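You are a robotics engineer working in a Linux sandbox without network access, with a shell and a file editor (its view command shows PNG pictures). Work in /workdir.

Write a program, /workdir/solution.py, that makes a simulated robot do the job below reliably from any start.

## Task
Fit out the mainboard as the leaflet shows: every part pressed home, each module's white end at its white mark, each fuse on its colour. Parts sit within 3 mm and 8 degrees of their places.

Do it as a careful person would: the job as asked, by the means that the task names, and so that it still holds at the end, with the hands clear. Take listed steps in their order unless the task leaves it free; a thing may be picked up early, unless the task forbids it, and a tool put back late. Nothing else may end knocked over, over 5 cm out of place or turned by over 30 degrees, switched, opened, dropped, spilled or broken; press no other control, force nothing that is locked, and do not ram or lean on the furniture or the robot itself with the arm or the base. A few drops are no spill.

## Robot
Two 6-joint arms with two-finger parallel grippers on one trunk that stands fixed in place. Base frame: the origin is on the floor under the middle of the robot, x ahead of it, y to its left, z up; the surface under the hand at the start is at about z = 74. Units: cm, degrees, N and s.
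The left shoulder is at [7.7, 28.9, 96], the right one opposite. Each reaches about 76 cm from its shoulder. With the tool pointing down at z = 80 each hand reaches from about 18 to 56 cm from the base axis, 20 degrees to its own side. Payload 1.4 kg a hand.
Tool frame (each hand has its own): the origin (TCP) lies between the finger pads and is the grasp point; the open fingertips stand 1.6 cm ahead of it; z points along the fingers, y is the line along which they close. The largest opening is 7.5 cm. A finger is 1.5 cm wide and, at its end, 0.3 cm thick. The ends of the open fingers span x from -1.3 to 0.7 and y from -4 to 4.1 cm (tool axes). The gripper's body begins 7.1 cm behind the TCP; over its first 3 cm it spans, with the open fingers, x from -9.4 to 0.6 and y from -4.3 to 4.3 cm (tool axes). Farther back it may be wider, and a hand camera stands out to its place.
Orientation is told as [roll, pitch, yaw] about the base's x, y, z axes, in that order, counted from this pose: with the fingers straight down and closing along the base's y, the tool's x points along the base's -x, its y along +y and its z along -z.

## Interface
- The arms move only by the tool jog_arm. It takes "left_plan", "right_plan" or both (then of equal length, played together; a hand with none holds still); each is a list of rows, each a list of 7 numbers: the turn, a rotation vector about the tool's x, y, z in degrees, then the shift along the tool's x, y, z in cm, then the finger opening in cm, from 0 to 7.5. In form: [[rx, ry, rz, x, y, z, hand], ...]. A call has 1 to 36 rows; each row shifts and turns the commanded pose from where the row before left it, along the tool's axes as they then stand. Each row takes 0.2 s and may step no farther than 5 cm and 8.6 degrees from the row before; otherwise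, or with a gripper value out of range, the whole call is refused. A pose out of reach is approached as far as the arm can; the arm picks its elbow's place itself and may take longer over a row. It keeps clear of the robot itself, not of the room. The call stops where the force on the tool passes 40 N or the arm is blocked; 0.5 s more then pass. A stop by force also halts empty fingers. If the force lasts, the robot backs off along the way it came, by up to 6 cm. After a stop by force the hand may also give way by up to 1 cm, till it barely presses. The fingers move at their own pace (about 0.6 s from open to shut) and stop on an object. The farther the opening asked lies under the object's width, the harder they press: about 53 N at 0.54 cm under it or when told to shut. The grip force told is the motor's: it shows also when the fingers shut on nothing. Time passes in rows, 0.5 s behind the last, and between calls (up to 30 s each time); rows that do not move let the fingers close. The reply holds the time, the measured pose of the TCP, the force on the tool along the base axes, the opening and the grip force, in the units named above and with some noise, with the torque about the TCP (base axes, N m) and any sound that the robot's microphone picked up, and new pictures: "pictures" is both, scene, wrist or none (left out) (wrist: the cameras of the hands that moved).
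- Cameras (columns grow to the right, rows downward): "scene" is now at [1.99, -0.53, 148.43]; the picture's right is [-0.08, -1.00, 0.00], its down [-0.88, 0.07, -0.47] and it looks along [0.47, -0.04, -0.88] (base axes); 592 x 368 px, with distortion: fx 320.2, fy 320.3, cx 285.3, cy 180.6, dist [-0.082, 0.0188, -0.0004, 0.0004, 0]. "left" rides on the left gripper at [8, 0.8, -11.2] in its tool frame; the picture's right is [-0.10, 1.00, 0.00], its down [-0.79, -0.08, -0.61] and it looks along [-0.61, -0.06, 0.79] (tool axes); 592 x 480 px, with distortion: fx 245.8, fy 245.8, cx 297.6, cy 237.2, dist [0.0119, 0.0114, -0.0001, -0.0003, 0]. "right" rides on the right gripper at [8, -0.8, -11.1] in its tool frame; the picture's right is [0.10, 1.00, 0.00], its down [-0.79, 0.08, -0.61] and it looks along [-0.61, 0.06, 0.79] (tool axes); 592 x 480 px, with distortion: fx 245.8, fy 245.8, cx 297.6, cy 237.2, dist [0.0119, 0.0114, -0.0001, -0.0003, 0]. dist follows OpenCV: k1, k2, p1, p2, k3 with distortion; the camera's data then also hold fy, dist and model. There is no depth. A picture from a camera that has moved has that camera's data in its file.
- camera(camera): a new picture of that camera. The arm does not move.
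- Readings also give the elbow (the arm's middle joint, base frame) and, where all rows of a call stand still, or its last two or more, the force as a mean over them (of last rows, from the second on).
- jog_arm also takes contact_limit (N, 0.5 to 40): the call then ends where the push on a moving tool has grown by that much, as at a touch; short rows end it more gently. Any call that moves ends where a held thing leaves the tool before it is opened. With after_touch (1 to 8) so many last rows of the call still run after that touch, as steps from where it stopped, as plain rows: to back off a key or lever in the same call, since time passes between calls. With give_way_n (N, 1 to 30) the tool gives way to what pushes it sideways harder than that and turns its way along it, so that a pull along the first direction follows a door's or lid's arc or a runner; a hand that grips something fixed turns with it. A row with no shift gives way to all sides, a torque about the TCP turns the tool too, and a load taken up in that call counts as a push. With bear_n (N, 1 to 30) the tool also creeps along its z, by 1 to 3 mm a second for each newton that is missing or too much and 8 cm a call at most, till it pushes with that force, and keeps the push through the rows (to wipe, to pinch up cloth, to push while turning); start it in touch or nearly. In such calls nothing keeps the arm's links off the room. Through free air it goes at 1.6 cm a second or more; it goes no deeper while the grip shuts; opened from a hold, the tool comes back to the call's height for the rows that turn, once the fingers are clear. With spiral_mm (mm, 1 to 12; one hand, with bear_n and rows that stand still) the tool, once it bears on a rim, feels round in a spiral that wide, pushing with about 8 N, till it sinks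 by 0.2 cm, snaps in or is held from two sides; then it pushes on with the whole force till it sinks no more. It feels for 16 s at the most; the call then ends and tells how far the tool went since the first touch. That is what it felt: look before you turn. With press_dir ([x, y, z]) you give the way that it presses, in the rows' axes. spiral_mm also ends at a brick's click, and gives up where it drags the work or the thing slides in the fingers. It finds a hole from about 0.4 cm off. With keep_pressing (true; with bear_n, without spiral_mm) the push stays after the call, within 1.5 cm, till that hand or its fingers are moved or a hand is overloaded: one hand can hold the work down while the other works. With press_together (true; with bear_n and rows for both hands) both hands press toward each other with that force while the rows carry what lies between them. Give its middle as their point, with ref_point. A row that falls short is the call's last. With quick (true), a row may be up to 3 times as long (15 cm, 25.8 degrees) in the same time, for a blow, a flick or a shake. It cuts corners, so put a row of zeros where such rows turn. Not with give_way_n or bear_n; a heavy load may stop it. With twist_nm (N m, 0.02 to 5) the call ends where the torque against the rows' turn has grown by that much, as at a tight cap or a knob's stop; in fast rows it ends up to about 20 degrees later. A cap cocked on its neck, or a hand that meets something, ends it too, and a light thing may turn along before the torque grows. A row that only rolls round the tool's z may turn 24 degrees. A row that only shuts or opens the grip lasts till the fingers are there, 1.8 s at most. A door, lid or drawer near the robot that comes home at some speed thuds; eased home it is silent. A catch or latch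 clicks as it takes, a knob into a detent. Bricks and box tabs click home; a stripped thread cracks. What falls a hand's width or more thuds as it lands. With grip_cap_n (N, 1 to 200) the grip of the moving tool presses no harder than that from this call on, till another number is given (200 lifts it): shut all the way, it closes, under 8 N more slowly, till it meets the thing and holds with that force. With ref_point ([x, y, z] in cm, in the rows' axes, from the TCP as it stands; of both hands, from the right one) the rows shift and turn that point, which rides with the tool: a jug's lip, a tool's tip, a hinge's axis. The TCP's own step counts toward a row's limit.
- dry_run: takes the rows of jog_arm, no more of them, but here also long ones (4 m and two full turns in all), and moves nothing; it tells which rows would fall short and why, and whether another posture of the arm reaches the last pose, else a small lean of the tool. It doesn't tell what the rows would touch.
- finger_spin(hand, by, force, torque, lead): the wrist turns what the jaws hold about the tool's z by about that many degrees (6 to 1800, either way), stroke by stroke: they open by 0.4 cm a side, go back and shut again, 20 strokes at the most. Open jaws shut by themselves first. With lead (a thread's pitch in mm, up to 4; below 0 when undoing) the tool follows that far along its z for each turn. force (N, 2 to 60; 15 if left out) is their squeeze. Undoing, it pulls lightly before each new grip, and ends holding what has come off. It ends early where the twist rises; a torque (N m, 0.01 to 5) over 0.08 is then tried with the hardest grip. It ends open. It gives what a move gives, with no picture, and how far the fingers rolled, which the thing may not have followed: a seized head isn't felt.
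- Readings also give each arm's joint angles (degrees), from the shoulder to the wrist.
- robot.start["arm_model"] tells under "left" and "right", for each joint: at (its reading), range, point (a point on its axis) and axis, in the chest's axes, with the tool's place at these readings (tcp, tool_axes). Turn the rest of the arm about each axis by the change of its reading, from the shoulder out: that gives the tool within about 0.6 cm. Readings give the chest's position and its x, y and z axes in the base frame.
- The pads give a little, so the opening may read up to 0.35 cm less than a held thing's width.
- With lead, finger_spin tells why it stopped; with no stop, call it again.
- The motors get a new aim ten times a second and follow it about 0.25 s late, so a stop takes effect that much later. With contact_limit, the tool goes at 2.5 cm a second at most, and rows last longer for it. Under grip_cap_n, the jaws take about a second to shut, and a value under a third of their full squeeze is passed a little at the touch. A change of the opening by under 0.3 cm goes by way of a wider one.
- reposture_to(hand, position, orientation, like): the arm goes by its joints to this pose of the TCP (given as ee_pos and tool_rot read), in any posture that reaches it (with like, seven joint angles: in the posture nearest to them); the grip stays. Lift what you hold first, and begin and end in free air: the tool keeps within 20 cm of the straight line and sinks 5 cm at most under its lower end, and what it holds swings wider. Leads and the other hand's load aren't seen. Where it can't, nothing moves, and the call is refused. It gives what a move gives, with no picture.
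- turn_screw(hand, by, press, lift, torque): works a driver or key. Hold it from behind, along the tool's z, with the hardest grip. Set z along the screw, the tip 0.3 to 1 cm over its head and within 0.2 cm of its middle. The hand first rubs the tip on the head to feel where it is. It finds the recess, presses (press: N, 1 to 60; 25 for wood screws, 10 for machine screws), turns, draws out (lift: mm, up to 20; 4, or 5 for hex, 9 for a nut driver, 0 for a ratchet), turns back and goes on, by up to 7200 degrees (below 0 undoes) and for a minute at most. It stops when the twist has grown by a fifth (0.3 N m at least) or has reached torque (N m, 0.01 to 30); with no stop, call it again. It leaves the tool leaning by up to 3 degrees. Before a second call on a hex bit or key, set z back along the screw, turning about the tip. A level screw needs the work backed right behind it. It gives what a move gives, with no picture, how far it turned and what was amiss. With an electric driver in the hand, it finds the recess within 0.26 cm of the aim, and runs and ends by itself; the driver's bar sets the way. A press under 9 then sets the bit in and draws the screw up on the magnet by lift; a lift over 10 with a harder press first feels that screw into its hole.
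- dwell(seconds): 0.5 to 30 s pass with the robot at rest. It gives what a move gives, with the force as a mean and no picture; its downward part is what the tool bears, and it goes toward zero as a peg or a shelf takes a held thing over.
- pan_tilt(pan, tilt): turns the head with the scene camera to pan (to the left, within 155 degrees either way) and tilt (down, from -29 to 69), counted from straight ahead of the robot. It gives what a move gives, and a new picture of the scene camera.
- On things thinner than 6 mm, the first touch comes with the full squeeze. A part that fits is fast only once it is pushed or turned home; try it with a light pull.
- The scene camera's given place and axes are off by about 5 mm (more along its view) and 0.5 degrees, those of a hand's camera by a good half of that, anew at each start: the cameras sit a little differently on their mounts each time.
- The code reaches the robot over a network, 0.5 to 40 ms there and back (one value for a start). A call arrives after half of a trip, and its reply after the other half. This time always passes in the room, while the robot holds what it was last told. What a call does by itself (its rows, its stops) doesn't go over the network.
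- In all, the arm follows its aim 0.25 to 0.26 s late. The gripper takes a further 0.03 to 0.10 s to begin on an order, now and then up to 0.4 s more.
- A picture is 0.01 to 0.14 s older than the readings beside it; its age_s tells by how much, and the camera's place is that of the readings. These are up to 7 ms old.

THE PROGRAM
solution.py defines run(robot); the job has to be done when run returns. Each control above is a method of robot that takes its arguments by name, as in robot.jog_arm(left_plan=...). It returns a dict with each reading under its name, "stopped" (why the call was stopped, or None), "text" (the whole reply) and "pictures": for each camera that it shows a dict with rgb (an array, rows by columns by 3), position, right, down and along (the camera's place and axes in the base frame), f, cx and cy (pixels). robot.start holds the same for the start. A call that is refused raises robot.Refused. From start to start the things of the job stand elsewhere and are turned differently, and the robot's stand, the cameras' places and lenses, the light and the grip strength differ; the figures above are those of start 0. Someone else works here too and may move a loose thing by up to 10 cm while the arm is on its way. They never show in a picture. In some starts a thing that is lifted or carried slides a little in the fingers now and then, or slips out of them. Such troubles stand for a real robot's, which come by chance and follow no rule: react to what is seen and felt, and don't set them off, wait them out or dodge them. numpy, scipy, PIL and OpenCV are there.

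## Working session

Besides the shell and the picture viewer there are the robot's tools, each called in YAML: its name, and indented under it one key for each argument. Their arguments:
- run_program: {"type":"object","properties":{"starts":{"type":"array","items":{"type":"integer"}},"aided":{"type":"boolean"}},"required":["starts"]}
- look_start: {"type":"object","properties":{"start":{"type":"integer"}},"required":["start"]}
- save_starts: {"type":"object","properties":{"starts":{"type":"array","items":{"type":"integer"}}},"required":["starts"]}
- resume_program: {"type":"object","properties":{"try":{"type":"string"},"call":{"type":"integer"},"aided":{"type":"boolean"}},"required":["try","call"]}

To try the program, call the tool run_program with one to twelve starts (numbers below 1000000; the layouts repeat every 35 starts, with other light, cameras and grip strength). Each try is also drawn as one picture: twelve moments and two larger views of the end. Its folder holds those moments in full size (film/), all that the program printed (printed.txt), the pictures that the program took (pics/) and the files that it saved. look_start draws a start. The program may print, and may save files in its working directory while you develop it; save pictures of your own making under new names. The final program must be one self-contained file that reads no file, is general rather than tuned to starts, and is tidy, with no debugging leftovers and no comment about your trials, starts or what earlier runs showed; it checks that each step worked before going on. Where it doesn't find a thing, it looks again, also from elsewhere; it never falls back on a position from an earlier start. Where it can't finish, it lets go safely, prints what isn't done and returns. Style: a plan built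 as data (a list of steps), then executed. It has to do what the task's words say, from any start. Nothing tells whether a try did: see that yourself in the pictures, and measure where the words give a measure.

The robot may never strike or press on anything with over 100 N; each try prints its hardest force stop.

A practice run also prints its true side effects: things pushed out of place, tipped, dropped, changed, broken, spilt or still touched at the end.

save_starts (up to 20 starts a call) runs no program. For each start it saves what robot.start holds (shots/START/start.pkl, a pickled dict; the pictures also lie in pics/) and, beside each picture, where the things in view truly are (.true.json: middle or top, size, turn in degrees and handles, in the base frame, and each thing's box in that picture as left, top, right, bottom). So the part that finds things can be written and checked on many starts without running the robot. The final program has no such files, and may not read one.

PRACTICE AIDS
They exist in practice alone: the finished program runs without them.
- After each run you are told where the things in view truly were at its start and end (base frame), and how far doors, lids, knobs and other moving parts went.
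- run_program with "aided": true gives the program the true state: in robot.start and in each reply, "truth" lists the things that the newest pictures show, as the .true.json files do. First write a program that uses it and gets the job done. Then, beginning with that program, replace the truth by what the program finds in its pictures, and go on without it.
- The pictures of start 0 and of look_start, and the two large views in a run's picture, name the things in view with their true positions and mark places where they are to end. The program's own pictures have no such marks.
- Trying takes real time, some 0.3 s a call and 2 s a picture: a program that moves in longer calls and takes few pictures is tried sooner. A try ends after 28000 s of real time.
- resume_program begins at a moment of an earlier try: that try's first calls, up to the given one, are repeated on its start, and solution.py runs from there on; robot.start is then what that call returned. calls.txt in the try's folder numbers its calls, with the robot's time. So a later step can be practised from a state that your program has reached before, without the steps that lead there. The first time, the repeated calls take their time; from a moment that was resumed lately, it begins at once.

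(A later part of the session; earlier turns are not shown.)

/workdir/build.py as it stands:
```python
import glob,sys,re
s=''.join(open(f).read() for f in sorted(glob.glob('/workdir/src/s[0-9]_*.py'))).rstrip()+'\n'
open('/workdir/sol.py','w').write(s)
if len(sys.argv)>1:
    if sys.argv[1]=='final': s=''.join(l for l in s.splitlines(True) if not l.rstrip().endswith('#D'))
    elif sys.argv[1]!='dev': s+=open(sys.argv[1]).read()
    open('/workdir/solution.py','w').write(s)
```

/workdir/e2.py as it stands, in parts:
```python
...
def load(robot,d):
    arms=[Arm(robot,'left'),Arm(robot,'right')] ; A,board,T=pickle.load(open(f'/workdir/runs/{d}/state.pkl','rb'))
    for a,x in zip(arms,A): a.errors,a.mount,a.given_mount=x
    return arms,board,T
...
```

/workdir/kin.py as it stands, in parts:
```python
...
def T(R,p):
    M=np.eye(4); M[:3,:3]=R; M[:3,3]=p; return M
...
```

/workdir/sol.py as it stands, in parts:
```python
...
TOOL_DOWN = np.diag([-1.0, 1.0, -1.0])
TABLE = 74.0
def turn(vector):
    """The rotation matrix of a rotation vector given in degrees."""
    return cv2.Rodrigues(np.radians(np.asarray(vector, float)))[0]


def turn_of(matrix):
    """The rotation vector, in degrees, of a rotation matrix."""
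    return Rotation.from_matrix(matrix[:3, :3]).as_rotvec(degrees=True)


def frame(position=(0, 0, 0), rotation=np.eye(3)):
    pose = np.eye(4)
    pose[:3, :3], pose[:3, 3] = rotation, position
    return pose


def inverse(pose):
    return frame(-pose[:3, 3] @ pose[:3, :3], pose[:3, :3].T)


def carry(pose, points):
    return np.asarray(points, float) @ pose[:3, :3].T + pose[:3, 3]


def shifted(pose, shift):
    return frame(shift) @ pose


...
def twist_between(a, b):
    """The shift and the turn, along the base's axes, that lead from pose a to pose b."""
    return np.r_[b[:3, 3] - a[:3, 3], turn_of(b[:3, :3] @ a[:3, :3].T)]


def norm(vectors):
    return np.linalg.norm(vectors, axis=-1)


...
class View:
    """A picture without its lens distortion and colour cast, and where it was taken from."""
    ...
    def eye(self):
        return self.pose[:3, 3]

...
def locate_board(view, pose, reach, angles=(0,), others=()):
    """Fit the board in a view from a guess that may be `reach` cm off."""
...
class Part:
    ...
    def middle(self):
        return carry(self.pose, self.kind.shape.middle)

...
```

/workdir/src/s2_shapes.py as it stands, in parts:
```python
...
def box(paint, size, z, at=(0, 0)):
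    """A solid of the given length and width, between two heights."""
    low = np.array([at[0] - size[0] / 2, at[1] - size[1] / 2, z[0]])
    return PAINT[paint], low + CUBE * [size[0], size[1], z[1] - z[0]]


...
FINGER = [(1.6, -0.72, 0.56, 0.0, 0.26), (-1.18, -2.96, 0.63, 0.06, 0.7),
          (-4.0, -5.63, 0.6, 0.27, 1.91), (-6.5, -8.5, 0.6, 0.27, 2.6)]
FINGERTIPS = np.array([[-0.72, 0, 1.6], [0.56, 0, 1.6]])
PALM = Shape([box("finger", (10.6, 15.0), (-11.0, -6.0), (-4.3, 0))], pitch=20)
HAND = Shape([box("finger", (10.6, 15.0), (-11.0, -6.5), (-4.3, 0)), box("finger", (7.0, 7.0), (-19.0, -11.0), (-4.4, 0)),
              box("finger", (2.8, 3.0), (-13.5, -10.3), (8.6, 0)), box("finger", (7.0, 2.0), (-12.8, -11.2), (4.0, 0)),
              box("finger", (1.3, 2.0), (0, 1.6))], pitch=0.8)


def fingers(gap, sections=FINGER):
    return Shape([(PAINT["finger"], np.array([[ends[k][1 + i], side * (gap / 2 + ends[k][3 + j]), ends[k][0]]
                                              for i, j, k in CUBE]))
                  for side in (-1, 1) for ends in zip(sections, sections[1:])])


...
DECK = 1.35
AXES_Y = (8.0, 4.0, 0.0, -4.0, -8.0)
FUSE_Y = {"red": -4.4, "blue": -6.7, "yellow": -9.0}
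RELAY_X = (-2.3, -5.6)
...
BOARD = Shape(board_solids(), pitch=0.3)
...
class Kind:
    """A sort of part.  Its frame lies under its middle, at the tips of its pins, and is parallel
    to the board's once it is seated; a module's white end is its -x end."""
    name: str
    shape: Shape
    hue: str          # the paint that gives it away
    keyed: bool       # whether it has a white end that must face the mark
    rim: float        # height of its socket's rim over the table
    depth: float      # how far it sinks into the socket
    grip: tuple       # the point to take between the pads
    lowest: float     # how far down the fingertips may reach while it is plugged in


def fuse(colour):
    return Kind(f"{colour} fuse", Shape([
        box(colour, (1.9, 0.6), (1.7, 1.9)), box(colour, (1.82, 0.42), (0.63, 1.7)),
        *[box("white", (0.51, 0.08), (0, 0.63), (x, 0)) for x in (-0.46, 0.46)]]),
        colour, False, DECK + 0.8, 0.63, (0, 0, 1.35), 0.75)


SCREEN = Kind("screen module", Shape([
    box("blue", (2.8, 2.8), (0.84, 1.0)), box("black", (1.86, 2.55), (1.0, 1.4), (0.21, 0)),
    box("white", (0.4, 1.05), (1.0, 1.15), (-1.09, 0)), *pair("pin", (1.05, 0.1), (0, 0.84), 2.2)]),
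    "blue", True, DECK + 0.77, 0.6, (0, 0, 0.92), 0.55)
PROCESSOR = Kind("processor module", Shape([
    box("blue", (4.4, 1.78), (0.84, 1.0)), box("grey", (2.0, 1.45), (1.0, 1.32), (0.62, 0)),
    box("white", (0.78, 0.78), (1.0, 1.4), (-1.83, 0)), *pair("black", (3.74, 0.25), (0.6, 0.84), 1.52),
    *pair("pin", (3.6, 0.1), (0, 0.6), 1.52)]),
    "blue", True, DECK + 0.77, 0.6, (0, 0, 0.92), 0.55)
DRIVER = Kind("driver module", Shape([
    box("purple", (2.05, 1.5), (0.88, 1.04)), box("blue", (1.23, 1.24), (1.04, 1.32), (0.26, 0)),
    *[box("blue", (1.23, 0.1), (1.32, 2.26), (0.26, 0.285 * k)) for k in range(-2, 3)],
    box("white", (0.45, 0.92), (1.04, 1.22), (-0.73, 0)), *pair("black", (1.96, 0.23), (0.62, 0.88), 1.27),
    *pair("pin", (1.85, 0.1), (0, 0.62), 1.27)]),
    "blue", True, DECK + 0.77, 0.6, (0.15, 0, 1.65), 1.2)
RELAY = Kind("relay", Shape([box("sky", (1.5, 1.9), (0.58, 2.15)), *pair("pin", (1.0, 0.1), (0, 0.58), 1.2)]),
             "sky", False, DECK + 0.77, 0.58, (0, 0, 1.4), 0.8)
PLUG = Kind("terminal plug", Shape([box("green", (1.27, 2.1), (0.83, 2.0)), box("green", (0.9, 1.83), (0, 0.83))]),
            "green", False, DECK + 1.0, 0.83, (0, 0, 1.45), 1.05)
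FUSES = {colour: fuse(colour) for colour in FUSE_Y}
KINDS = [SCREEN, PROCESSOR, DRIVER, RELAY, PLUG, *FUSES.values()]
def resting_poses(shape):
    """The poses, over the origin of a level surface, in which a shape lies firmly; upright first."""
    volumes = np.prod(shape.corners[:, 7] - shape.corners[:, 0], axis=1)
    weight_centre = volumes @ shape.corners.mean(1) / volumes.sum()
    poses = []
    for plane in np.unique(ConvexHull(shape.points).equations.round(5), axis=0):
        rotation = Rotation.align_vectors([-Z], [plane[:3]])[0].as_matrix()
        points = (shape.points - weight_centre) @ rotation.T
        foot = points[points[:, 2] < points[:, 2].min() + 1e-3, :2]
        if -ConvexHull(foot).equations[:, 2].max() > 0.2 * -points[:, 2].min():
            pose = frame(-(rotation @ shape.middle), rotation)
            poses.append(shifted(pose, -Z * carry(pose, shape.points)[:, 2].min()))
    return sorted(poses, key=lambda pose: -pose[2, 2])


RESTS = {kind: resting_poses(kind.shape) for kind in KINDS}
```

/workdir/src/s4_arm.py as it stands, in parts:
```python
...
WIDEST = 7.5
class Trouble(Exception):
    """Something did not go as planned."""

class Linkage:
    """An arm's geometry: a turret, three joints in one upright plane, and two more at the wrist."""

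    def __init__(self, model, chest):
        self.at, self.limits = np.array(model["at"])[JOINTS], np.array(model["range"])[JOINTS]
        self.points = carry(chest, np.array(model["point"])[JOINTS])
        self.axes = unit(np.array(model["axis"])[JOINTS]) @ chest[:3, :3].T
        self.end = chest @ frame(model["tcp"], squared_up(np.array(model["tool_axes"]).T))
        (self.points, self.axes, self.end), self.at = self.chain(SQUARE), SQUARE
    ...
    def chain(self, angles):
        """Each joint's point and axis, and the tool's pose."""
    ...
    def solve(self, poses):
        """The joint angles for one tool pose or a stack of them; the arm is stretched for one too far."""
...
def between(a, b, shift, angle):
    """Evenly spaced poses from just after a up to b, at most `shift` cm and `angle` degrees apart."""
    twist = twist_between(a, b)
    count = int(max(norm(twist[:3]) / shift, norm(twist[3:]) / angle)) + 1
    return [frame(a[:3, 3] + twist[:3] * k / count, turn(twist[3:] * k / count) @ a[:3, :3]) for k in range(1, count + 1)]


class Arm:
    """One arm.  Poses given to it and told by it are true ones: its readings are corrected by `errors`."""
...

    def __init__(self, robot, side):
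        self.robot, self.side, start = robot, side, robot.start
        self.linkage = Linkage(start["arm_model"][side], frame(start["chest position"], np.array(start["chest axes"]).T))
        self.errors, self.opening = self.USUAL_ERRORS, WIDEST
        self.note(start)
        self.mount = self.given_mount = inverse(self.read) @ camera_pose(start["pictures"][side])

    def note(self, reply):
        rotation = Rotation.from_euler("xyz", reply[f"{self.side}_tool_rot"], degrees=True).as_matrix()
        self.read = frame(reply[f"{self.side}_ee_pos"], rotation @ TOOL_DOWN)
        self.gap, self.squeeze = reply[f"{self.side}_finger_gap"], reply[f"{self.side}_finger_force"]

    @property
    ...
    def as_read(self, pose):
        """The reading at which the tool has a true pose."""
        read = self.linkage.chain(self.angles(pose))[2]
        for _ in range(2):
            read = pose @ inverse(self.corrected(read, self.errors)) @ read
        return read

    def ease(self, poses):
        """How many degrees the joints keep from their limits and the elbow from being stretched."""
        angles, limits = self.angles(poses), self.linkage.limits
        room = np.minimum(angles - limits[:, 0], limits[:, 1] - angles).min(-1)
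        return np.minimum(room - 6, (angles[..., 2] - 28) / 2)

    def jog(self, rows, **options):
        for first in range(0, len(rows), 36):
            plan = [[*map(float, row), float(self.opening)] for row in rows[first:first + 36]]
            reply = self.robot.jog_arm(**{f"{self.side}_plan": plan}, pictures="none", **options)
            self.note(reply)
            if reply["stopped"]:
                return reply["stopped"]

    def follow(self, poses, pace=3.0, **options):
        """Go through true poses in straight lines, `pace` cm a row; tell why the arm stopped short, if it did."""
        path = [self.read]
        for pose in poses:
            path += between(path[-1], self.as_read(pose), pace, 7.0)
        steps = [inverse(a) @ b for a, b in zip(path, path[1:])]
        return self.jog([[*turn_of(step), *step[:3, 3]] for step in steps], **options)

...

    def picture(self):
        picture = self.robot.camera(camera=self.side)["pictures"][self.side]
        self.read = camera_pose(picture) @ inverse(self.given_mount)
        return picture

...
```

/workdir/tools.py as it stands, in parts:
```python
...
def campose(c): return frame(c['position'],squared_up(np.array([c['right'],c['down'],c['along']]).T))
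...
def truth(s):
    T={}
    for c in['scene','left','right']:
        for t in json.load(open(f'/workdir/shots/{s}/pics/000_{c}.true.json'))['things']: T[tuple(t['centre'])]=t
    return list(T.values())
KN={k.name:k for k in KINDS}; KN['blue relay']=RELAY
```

View /workdir/v/a.png

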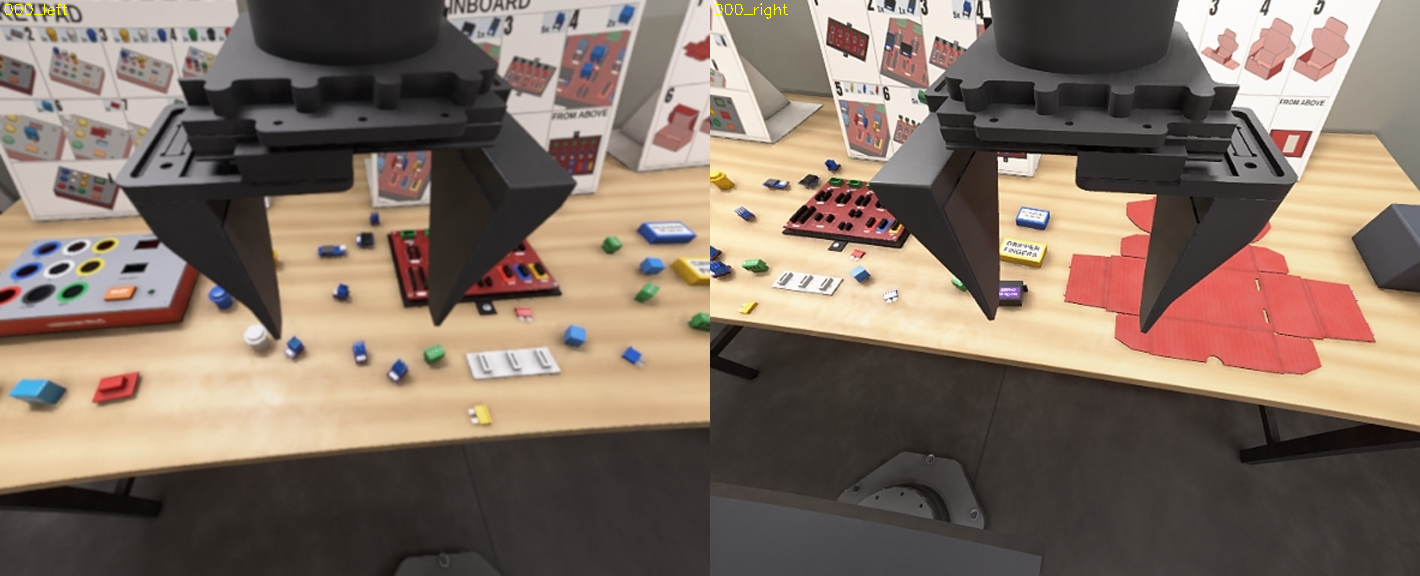

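```bash
cd /workdir && python3 - <<'EOF'
p='/workdir/src/s2_shapes.py'; s=open(p).read()
s=s.replace('''    grip: tuple       # the point to take between the pads
    lowest: float     # how far down the fingertips may reach while it is plugged in
''','''    grip: tuple       # the point to take between the pads
    widths: tuple     # its size along x and y at that point
    lowest: float     # how far down the fingertips reach when they take it upright
''')
s=s.replace("0.63, (0, 0, 1.35), 0.75)","0.63, (0, 0, 1.6), (1.9, 0.6), 0.75)")
s=s.replace('''(0, 0.84), 2.2)]),
    "blue", True, DECK + 0.77, 0.6, (0, 0, 0.92), 0.55)''','''(0, 0.84), 2.2)]),
    "blue", True, DECK + 0.77, 0.6, (0, 0, 0.92), (2.8, 2.8), 0.45)''')
s=s.replace("0.6, (0, 0, 0.92), 0.55)","0.6, (0, 0, 0.92), (4.4, 1.78), 0.45)")
s=s.replace("(0.15, 0, 1.65), 1.2)","(0.2, 0, 1.65), (1.23, 1.24), 1.35)")
s=s.replace("(0, 0, 1.4), 0.8)","(0, 0, 1.4), (1.5, 1.9), 0.9)").replace("(0, 0, 1.45), 1.05)","(0, 0, 1.45), (1.27, 2.1), 1.05)")
open(p,'w').write(s)

p='/workdir/src/s4_arm.py'; s=open(p).read()
a=s.index("    def jog(self"); b=s.index("    def picture(self")
s=s[:a]+'''    def follow(self, path, rest=0):
        """Lead the commanded pose through poses that are given as read."""
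        steps = [inverse(a) @ b for a, b in zip([self.aim, *path], path)] + [np.eye(4)] * rest
        rows = [[*map(float, turn_of(step)), *map(float, step[:3, 3]), float(self.opening)] for step in steps]
        for first in range(0, len(rows), 36):
            reply = self.robot.jog_arm(**{f"{self.side}_plan": rows[first:first + 36]}, pictures="none")
            self.note(reply)
            if reply["stopped"]:
                self.aim = self.read
                raise Stopped(reply["stopped"])
        self.aim = [self.aim, *path][-1]

    def move(self, *poses, pace=1.5, rest=0):
        """Go through true poses in straight lines, at most `pace` cm a row."""
        path = [self.aim]
        for pose in poses:
            path += between(path[-1], self.as_read(pose), pace, 8.0)
        self.follow(path[1:], rest)

    def settle(self, pose, within, tries=3):
        """In free air, move to a pose and make up for what the soft joints fall short of it."""
        for _ in range(tries):
            self.aim = self.read
            twist = twist_between(self.tool, pose)
            if norm(twist[:3] * [1, 1, 0.6]) < within and norm(twist[3:]) < 1 + 5 * within:
                return
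            self.move(pose, pace=1.0)
        self.aim = self.read

    def bear(self, pose, force, rest=1):
        """Move to a pose, then wind the soft joints up so that the fingertips push down with `force` N."""
        read = self.as_read(pose)
        angles = self.linkage.solve(read)
        points, axes, tool = self.linkage.chain(angles)
        torques = np.cross(axes, carry(tool, (0, 0, 1.2)) - points) @ (-Z * force) / 100
        wound = self.linkage.chain(angles + np.degrees(torques / self.STIFFNESS))[2] @ inverse(tool) @ read
        approach = [self.aim] + (between(self.aim, read, 0.4, 3) if self.aim[2, 3] > read[2, 3] else [])
        self.follow(approach[1:] + between(approach[-1], wound, norm(wound[:3, 3] - approach[-1][:3, 3]) / 2.5 + 0.01, 4), rest)

    def relax(self):
        """Stop pushing, and stay."""
        self.follow(between(self.aim, self.read, 2.5, 6))

    def set_opening(self, opening):
        self.opening = float(np.clip(opening, 0, WIDEST))
        self.follow([], rest=1)

    def route(self, pose):
        """The true poses by which evenly turning joints would take the tool to a pose."""
        first, last = self.angles(self.tool), self.angles(pose)
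        shares = np.linspace(0, 1, int(abs(last - first).max() / 7) + 2)
        return [self.linkage.chain(first + share * (last - first) + self.errors[:6])[2] for share in shares]

'''+s[b:]
s=s.replace('''class Linkage:''','''class Stopped(Trouble):
    """A move ended early."""


class Linkage:''')
s=s.replace('''
    def __init__(self, robot, side):''','''    STIFFNESS = np.array([80, 80, 80, 12, 12, 12.0])  # of the joints, in N m a radian

    def __init__(self, robot, side):''')
s=s.replace('''        self.note(start)
''','''        self.note(start)
        self.aim = self.read
''')
s=s.replace('''reply[f"{self.side}_finger_force"]
''','''reply[f"{self.side}_ft_force"][2]
''').replace("self.gap, self.squeeze =","self.gap, self.lift =")
s=s.replace('''        room = np.minimum(angles - limits[:, 0], limits[:, 1] - angles).min(-1)
        return np.minimum(room - 6, (angles[..., 2] - 28) / 2)
''','''        room = np.minimum(angles - limits[:, 0], limits[:, 1] - angles).min(-1)
        rear = (poses @ np.array([[9, -4.4, -4.4], [0, 0, 0], [-12, -17, -24], [1, 1, 1]]))[..., :2, :]
        trunk = np.hypot(rear[..., 0, :], np.maximum(abs(rear[..., 1, :]) - 30, 0)).min(-1)
        return np.minimum.reduce([room - 6, (angles[..., 2] - 28) / 2, (trunk - 18) * 3])
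''').replace("How many degrees the joints keep from their limits and the elbow from being stretched.","About how many degrees the arm keeps from its joints' limits, full stretch and the trunk.")
open(p,'w').write(s)
EOF
cat > src/s5_plan.py <<'EOF'
# ------------------------------------------------------------------------------------- planning

class Ground:
    """How high things stand over the table, on a grid, for checking where the hand has room."""

    CORNER, CELL, CELLS = np.array([0.0, -62.0]), 0.1, (900, 1240)
    MARGINS = (0.1, 0.3, 0.6, 1.0, 1.6)

    def __init__(self, things, clutter=None):
        heights = np.full(self.CELLS, -1000, "f4")
        for corners in sorted((c for shape, pose in things for c in carry(pose, shape.corners)), key=lambda c: c[:, 2].max()):
            cv2.fillConvexPoly(heights, cv2.convexHull(self.cells(corners)[:, ::-1].copy()), float(corners[:, 2].max()))
        if clutter is not None:
            heights = np.maximum(heights, cv2.resize(clutter, self.CELLS[::-1], interpolation=cv2.INTER_NEAREST))
        layers = []
        for step in range(1, round(self.MARGINS[-1] / self.CELL) + 1):
            heights = cv2.dilate(heights, cv2.getStructuringElement((cv2.MORPH_RECT, cv2.MORPH_CROSS)[step % 2], (3, 3)))
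            layers += [heights + margin for margin in self.MARGINS if round(margin / self.CELL) == step]
        self.layers = np.array(layers)

    def cells(self, points):
        return np.clip((points[..., :2] - self.CORNER) / self.CELL + 0.5, 0, np.array(self.CELLS) - 1).astype("i4")

    def height(self, points):
        """The height that keeps the widest margin at each point."""
        return self.layers[-1][tuple(np.moveaxis(self.cells(points), -1, 0))]

    def room(self, points):
        """For each set of points, how many of the margins all of them keep."""
        rows, columns = np.moveaxis(self.cells(points), -1, 0)
        return sum((points[..., 2] > layer[rows, columns]).all(-1).astype(int) for layer in self.layers)


def pointing(yaw, tilt, roll=0):
    """The tool's orientation; a tilt below zero lowers the camera and sends the fingers away from it."""
    return turn(Z * yaw) @ turn(Y * tilt) @ turn(X * roll) @ TOOL_DOWN


def hand_points(opening):
    return np.vstack([fingers(opening, pitch=0.45).edge_points, fingers(opening).points, HAND.edge_points, HAND.points])


class Holds:
    """All the ways to take a kind of part: across its x or its y, from every side in steps of 6 degrees."""

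    def __init__(self, kind):
        self.kind, tools, self.axes = kind, [], []
        for yaw, tilt in itertools.product((0, 90, 180, 270), range(-180, 180, 6)):
            tool = frame(kind.grip, pointing(yaw, tilt)) @ frame(-Z)
            for rest in RESTS[kind]:
                if self.natural(rest @ tool):
                    upright = rest[2, 2] > 0.99
                    short = (kind.lowest if upright else 0.02) - carry(rest @ tool, FINGERTIPS)[:, 2].min()
                    tool = shifted(tool, rest[2, :3] * (short if upright else max(short, 0)))
            if kind in FUSES.values() and abs(tilt) < 50:
                tool = shifted(tool, Z * max(0, kind.lowest - carry(tool, FINGERTIPS)[:, 2].min()))
            tools.append(tool)
            self.axes.append(1 - yaw // 90 % 2)
        self.tools, self.axes = np.array(tools), np.array(self.axes)

    @staticmethod
    def natural(tools):
        """Whether the fingers close about level and come from above."""
        tilt = np.degrees(np.arctan2(tools[..., 2, 0], -tools[..., 2, 2]))
        return (abs(tools[..., 2, 1]) < 0.42) & (tilt > -49.5) & (tilt < 43.5)

    def opening(self, hold, play):
        return self.kind.widths[self.axes[hold]] + 2 * play

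    def costs(self, poses, arms, ground, play):
        """For each pose of the part, each arm and each hold: how awkward it is; infinite where it can't be."""
        tools = np.asarray(poses)[:, None] @ self.tools
        costs = np.full((len(poses), len(arms), len(self.tools)), np.inf)
        for axis in (0, 1):
            where = np.nonzero(self.natural(tools) & (self.axes == axis))
            chosen = tools[where]
            ease = np.array([arm.ease(chosen) for arm in arms])
            reached = ease.max(0) > 0
            where, chosen, ease = tuple(index[reached] for index in where), chosen[reached], ease[:, reached]
            points = hand_points(self.kind.widths[axis] + 2 * play) @ chosen[:, :3, :3].transpose(0, 2, 1) + chosen[:, None, :3, 3]
            crowding = np.array([np.inf, 3, 1, 0.4, 0.1, 0])[ground.room(points)]
            lean = np.degrees(np.arccos(np.clip(-chosen[:, 2, 2], -1, 1)))
            cost = crowding + (lean / 45) ** 2 + 6 * abs(chosen[:, 2, 1]) + 1.5 * np.exp(-np.maximum(ease, 0) / 4)
            costs[where[0], :, where[1]] = np.where(ease > 0, cost, np.inf).T
        return costs


HOLDS = {kind: Holds(kind) for kind in KINDS}
PICK_PLAY, RELEASE_PLAY = 0.8, 0.35  # how far each open finger stands off the part
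REGRIP_COST = 2.5


def seatings(kind, seat):
    """The poses in which a part counts as seated."""
    return [seat] if kind.keyed else [seat, seat @ frame(rotation=turn(Z * 180))]


def free_spots(ground, table, board, count=14):
    """Some well spread places on the bare table, as roomy and as handy for the arms as can be had."""
    free = table & (cv2.resize(ground.layers[0], table.shape[::-1], interpolation=cv2.INTER_AREA) < -999)
    cell = Ground.CELL * Ground.CELLS[0] / len(free)
    room = cv2.distanceTransform(free.astype("u1"), cv2.DIST_L2, 5) * cell
    places = Ground.CORNER + cell * (np.moveaxis(np.indices(free.shape), 0, -1) + 0.5)
    merit = np.where(room > 3.2, np.minimum(room, 6) - 0.1 * norm(places - [36, board[1, 3] / 2]), -np.inf)
    spots = []
    while len(spots) < count and merit.max() > -np.inf:
        spots.append(places[np.unravel_index(merit.argmax(), merit.shape)])
        merit[norm(places - spots[-1]) < 5] = -np.inf
    return spots


def plan_move(part, seat, arms, ground, spots, penalties):
    """The next move toward a seat: (arm, hold, where to set the part down or None to plug it in, the seated pose).

    `penalties` is added to the cost of each arm and hold with which the part could be taken now.
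    """
    holds, kind = HOLDS[part.kind], part.kind
    take = holds.costs([part.pose], arms, ground, PICK_PLAY)[0] + penalties
    seats = seatings(kind, seat)
    plug_in = holds.costs([shifted(pose, Z * 0.3) for pose in seats], arms, ground, RELEASE_PLAY)
    plug_in += 1.0 * (holds.axes == 0) * (kind not in FUSES.values())
    finish, goal = plug_in.min(0), np.full(take.shape, -1)
    stops = []
    if (take + finish).min() > take.min() + finish.min() + REGRIP_COST:
        alike = max(RESTS[kind], key=lambda rest: rest[2, :3] @ part.pose[2, :3])
        rests = [alike] if alike[2, 2] > 0.99 or kind in FUSES.values() and abs(alike[2, 1]) > 0.9 else RESTS[kind]
        stops = [frame((*spot, TABLE), turn(Z * yaw)) @ rest for spot in spots for yaw in range(0, 360, 20) for rest in rests]
    if stops:
        handle = holds.costs(stops, arms, ground, PICK_PLAY)
        for _ in range(4):
            onward = handle + (handle + finish).min((1, 2))[:, None, None] + REGRIP_COST
            goal = np.where(onward.min(0) < finish, onward.argmin(0), goal)
            finish = np.minimum(finish, onward.min(0))
    best = np.unravel_index((take + finish).argmin(), take.shape)
    P('plan', kind.name, 'cost', (take + finish)[best], 'take', take[best], 'stops', len(stops))  #D
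    if np.isinf((take + finish)[best]):
        raise Trouble(f"no way to bring the {kind.name} to its socket")
    return arms[best[0]], best[1], stops[goal[best]] if goal[best] >= 0 else None, seats[plug_in[:, best[0], best[1]].argmin()]


EOF
python3 - <<'EOF'
p='/workdir/src/s2_shapes.py'; s=open(p).read()
s=s.replace("def fingers(gap, sections=FINGER):","def fingers(gap, pitch=0.13):").replace("for side in (-1, 1) for ends in zip(sections, sections[1:])])","for side in (-1, 1) for ends in zip(FINGER, FINGER[1:])], pitch)")
s=s.replace(''',
              box("finger", (1.3, 2.0), (0, 1.6))], pitch=0.8)''','], pitch=1.5)')
s=s.replace('box("finger", (10.6, 15.0), (-11.0, -6.5), (-4.3, 0)), box("finger", (7.0, 7.0), (-19.0, -11.0), (-4.4, 0)),','box("finger", (10.0, 9.0), (-11.0, -7.1), (-4.4, 0)), box("finger", (7.0, 7.0), (-19.0, -11.0), (-4.4, 0)),')
s=s.replace('''    volumes = np.prod''','''    volumes = np.prod''').replace("> 0.2 * -points[:, 2].min():","> 0.2 * -points[:, 2].min():")
open(p,'w').write(s)
EOF
python3 build.py; cat > t5.py <<'EOF'
from tools import *
import sys,collections
for k in KINDS[:6]: print(k.name,[p[2,:3].round(2).tolist() for p in RESTS[k]])
print(len(hand_points(3)))
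SOCK=[(SCREEN,-4.2,4.3),(PROCESSOR,-4,8.5),*[(DRIVER,1.2,y) for y in AXES_Y],*[(RELAY,x,-.5) for x in RELAY_X],*[(FUSES[c],-4,y) for c,y in FUSE_Y.items()],*[(PLUG,5.55,y) for y in AXES_Y]]
def tpart(t):
    k=KN[t['name']]; R=turn(Z*(t['yaw']+90))
    if t['tilt']>45: return Part(k,frame([*t['centre'][:2],74],R)@max(RESTS[k],key=lambda r:r[2,1]))
    return Part(k,frame([*t['centre'][:2],74],R))
tot=collections.Counter()
for s in range(35):
    class R: start=pickle.load(open(f'shots/{s}/start.pkl','rb'))
    arms=[Arm(R,'left'),Arm(R,'right')]; c=R.start['pictures']['scene']; b=locate_board(View(c,campose(c)),frame([50,0,74]),14); board=frame([*b.pose[:2,3],74])
    if b.share<.6: continue
    parts=[tpart(t) for t in truth(s) if t['name'] in KN]; seated=[]; o=f'{s} {board[:2,3]} '; t0=time.time()
    table=np.zeros((180,248),bool); table[int((board[0,3]-27)*2):int((board[0,3]+18)*2),int((board[1,3]+62-22)*2):int((board[1,3]+62+25)*2)]=True
    for k,x,y in SOCK:
        c=[p for p in parts if p.kind is k]
        if not c: continue
        p=c[0]; parts.remove(p); seat=board@frame((x,y,k.rim-k.depth)); g=Ground([(BOARD,board)]+[q.thing for q in parts]+seated); spots=free_spots(g,table,board); o+=k.name[0]+':'
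        for i in range(5):
            try: a,h,stop,sp=plan_move(p,seat,arms,g,spots,0)
            except Trouble: o+='FAIL'+str(p.middle[:2].round()); break
            o+=a.side[0].upper()+'xy'[HOLDS[k].axes[h]]; T=(sp if stop is None else stop)@HOLDS[k].tools[h]; 
            if stop is None: o+='%d'%round(np.degrees(np.arctan2(T[2,0],-T[2,2]))); break
            p.pose=stop; tot['regrip']+=1
        o+=' '; seated.append((k.shape,seat))
    print(o,'%.0fs'%(time.time()-t0),flush=True)
print(tot)
EOF
python3 t5.py
```

```text
screen module [[0.0, 0.0, 1.0], [0.69, 0.0, 0.72], [-0.69, 0.0, 0.72], [-0.0, 0.0, -1.0]]
processor module [[0.0, 0.0, 1.0], [-0.03, 0.0, -1.0]]
driver module [[0.0, 0.0, 1.0], [0.0, 0.99, -0.11], [0.0, -0.99, -0.11], [-0.99, 0.0, -0.12], [0.87, 0.0, -0.5], [-0.0, 0.0, -1.0]]
relay [[0.0, 0.0, 1.0], [1.0, 0.0, 0.0], [0.0, 1.0, 0.0], [0.0, -1.0, 0.0], [-1.0, 0.0, 0.0], [-0.0, 0.0, -1.0]]
terminal plug [[0.0, 0.0, 1.0], [1.0, 0.0, 0.0], [0.0, 1.0, 0.0], [0.0, -1.0, 0.0], [-1.0, 0.0, 0.0], [-0.0, 0.0, -1.0]]
red fuse [[0.0, 1.0, 0.08], [0.0, -1.0, 0.08], [1.0, 0.0, 0.04], [-1.0, 0.0, 0.04], [-0.0, 0.0, -1.0]]
748
0 [48.33 -8.35] s:Rx-36 p:Lx-6 d:Ry-12 d:Ly-24 d:Lx-36 d:LyRy-6 d:LxRy-6 r:Ry0 r:Ry0 r:Lx-48 b:Rx42 y:Rx-48 t:Ry-24 t:Ry-18 t:Ry-18 t:Rx-24  5s
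2 [48.61  5.02] s:Ly-30 p:Lx-6 d:Lx0 d:Ly-6 d:Lx-12 d:Ly-18 d:Ly-18 r:Ly-6 r:Ry-24 r:RxRx-42 b:LxLx-42 y:Lx-42 t:FAIL[53. -6.] t:Ly-12 t:Ly-36 t:Ly-24  3s
3 [54.21  0.58] s:Lx-42 p:Lx-6 d:Ly-18 d:Lx18 d:LyLy-30 d:Ly-36 d:Ly-42 r:Ly-24 r:Rx-36 r:RxRx-42 b:Rx-42 y:Lx-42 t:RxLy-30 t:Ly-30 t:Ly-36 t:Ry-42  6s
4 [53.12 -4.82] s:LxLy-18 p:Lx-30 d:Lx12 d:Ry-24 d:Ry-18 d:Ly-42 d:Rx-24 r:Ry-12 r:Ry-6 r:Rx42 b:Rx42 y:LxRx42 t:Ry-42 t:Ry-36 t:Ry-30 t:Ry-24  5s
6 [47.91  5.72] s:Ly-6 p:LxLx0 d:Ly-6 d:Ly-6 d:Lx18 d:Lx-12 d:Lx-24 r:Ry-18 r:Ry-12 r:LxLx-42 b:RxRx-48 y:Lx-48 t:Ly-18 t:Ly-12 t:Ly-24 t:Ry-30  4s
7 [48.19 -8.49] s:Lx-36 p:Lx-12 d:Ry-18 d:Ry-18 d:Rx0 d:Ry-30 d:Ry-18 r:Ry0 r:Ry-18 r:LxLx-42 b:Rx42 y:LxRx42 t:Ry-24 t:Ry-18 t:Ly-42 t:Rx12  4s
8 [53.95  6.28] s:Ly-18 p:Ly-36 d:Lx6 d:LyLy-18 d:Ly-18 d:Ly-24 r:Ry-30 r:Ly-18 r:LxLx-42 b:RxRx-42 y:Lx-48 t:RyLy-24 t:Ly-30 t:Ly-30 t:Ry-42 t:Ry-36  5s
9 [48.29 -9.72] s:LyRy0 p:Ly-6 d:Ly-18 d:Ry-18 d:Ry-6 d:Ry-24 d:LxRy-6 r:Ry-6 r:Ry0 r:Rx-48 b:RxRx42 y:Rx-48 t:Ry-24 t:Ry-18 t:Ry-12 t:Ry-12  7s
10 [43.92 -9.4 ] s:Ly-12 p:Ly-12 d:Ry-6 d:Ly-18 d:Ly-24 d:Ry-24 d:Ry-18 r:Ry-6 r:Ry0 r:RxLx-42 b:Rx42 y:Rx-48 t:Ry-12 t:Ry-12 t:Ry-6 t:Rx0  3s
11 [42.61 -4.52] s:Ly0 p:Lx-6 d:Ry-12 d:Lx-6 d:Lx-12 d:Lx-18 d:LxRy0 r:Ry0 r:Rx-36 r:RxRx-42 b:LxLx-42 y:Ry0 t:Ly-12 t:Ly-12 t:Ry-30 t:Ry-6  4s
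12 [43.22 -4.36] s:Ly-18 p:Lx0 d:Ly0 d:Ry-12 d:Ly-12 d:Ly-24 d:LxRy0 r:Ry0 r:Ly-12 r:Rx42 b:LxLx-42 y:Rx42 t:Ry-18 t:Ly-36 t:Ry-12 t:Ry-6  5s
13 [53.18  5.2 ] s:Lx-36 p:Lx-12 d:Ly-12 d:Ly-18 d:Lx6 d:Ly-24 d:Ly-30 r:Ry-24 r:Ly-6 r:LxLx-42 b:Rx-48 y:Lx-48 t:Ly-24 t:Ly-24 t:RxLy-30 t:Ly-36  4s
15 [42.87  0.67] s:Ly0 p:Lx0 d:Lx12 d:Ly0 d:Lx0 d:Ly-12 d:Ly-18 r:Ry0 r:Ly-6 r:RxRx-42 b:RxRx-42 y:Rx42 t:Ly0 t:Ly-12 t:Ry-12 t:Ry-12  3s
16 [53.36 11.21] s:LxLy0 p:Lx-24 d:Ly-12 d:Ly-12 d:Ly-18 d:Ly-18 d:LxLy-24 r:Ly-6 r:Ly-6 r:LxLx-42 b:Lx-48 y:LxLx-42 t:Ly-18 t:RxLy-18 t:RxLy-24 t:Ly-30  7s
18 [42.89  5.79] s:Ly0 p:Lx-6 d:Ly0 d:Ly0 d:Ly0 d:Lx-6 d:Lx-12 r:Ry-6 r:Ry-6 r:LxLx-42 b:RxRx-42 y:Lx-48 t:Ly-6 t:Ly-18 t:Ly-6 t:Ry-18  3s
20 [48.77  6.18] s:FAIL[54. 18.] p:Ly0 d:Lx0 d:Ly-6 d:Lx-6 d:Lx-18 d:Lx-24 r:Ry-18 r:Ry-12 r:Lx-48 b:LxLx-42 y:Rx42 t:Ly-12 t:Lx-18 t:Ly-30 t:Lx-30  3s
22 [38.24  5.71] s:Ly-12 p:Lx0 d:Lx12 d:Ly6 d:Ly6 d:Ly6 d:Ly-6 r:Ry0 r:Ry0 r:Rx-48 b:LxLx-42 y:LxRx-42 t:Ry-36 t:Ry-24 t:Ly6 t:Ry-6  3s
23 [47.67 10.49] s:LyLy0 d:Lx0 d:Ly-6 d:Ly-6 d:Ly-6 d:Ly-12 r:Ly-6 r:Ry-18 r:RxRx-42 b:LxLx-42 y:LxLx-42 t:Ly-30 t:Ly-12 t:Ly-18 t:Ry-36 t:Ly-36  4s
24 [53.11 10.34] s:Lx-24 p:Lx12 d:Ly-12 d:Ly-12 d:Lx-18 d:Ly-18 d:LxLy-24 r:Ry-36 r:Ly-6 r:Lx-42 b:LxLx-42 y:RxRx-42 t:Ly-48 t:Ly-18 t:Ly-24 t:Ly-30  4s
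25 [59.57 -3.99] s:FAIL[71. 13.] p:LxLx18 d:Ly-36 d:Ly-36 d:Ly-48 d:LyRy-30 d:LxRy-30 r:Ry-24 r:Ry-18 r:Rx42 b:Rx42 y:Rx42 t:Ly-42 t:Ry-48 t:RxRy-42 t:Ry-42  6s
26 [57.31  1.15] s:LxLy-18 p:Lx-24 d:Ly-24 d:Ly-30 d:Ly-36 d:LyRy-30 d:LyRy-30 r:Ry-30 r:Ry-24 r:LxRx-42 b:RxRx-42 y:Rx42 t:Ly-36 t:RyLy-36 t:Ry-48 t:Ry-42  7s
27 [43.14 -8.71] s:Ly-6 p:Lx-6 d:Ry-12 d:Lx-12 d:Ly-24 d:Ry-6 d:Ry-12 r:Ry0 r:Ry0 r:RxRx42 b:Rx-48 y:LxRx42 t:Ry-12 t:Ry-12 t:Ry0 t:Ry-6  3s
28 [43.16 -4.53] s:Ly6 p:Lx-6 d:Lx0 d:Lx-6 d:Ry-6 d:Ly-24 d:Ly-30 r:Ly-12 r:Ry0 r:LxLx-42 b:RxRx-42 y:Rx42 t:Lx-12 t:Ry-12 t:Ry-36 t:Ry-12  3s
29 [57.99  1.52] s:Lx-48 p:LxLx12 d:LxLy-24 d:Ly-30 d:LxLy-36 d:Ly-42 d:LxRy-30 r:Ly-30 r:Ly-24 r:Rx-48 b:Rx42 y:Rx42 t:RxLy-36 t:Ly-36 t:Ly-42 t:Ry-42  6s
30 [43.01  0.07] s:Lx-6 p:Lx6 d:Ly0 d:Ly-6 d:Lx0 d:Lx-12 d:Ly-18 r:Ly-12 r:Ry0 r:RxRx-42 b:LxLx-42 y:Rx0 t:Ly-6 t:Ry-24 t:Ry-18 t:Ry-12  4s
31 [48.2   5.62] s:Ly6 p:Lx0 d:Ly-12 d:Ly-6 d:Ry-24 d:Ly-12 d:Ly-24 r:Ly-6 r:Rx-18 r:RxLx-42 b:Rx-48 y:LxLx-42 t:Lx-36 t:Ry-42 t:Rx-42 t:Ly-24  5s
32 [43.19  0.28] s:Ly-18 p:Lx12 d:Lx0 d:Ly0 d:Ly-6 d:Lx-12 d:Lx-18 r:Ly-6 r:Ry-12 r:RxRx-42 b:LxLx-42 y:RxLx-42 t:Ry-30 t:Ry-24 t:Ry-18 t:Ry-12  5s
33 [53.1  10.72] s:LyLy0 p:Lx0 d:Ly-12 d:Ly-12 d:Lx-30 d:Ly-18 d:Lx-30 r:Lx-18 r:Ly-6 r:Lx-42 b:LxLx-42 y:LxLx-42 t:Lx-36 t:Ly-36 t:Ly-24 t:Ry-48  5s
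34 [44.11  0.12] s:Lx0 p:Ly0 d:Ly0 d:Lx0 d:Ly-12 d:LxRy-6 d:Lx-24 r:Ly-6 r:Ry-18 r:LxLx-42 b:LxLx-42 y:LxLx-42 t:Ly-30 t:Lx-24 t:Ly-18 t:Ry-12  4s
Counter({'regrip': 82})
```

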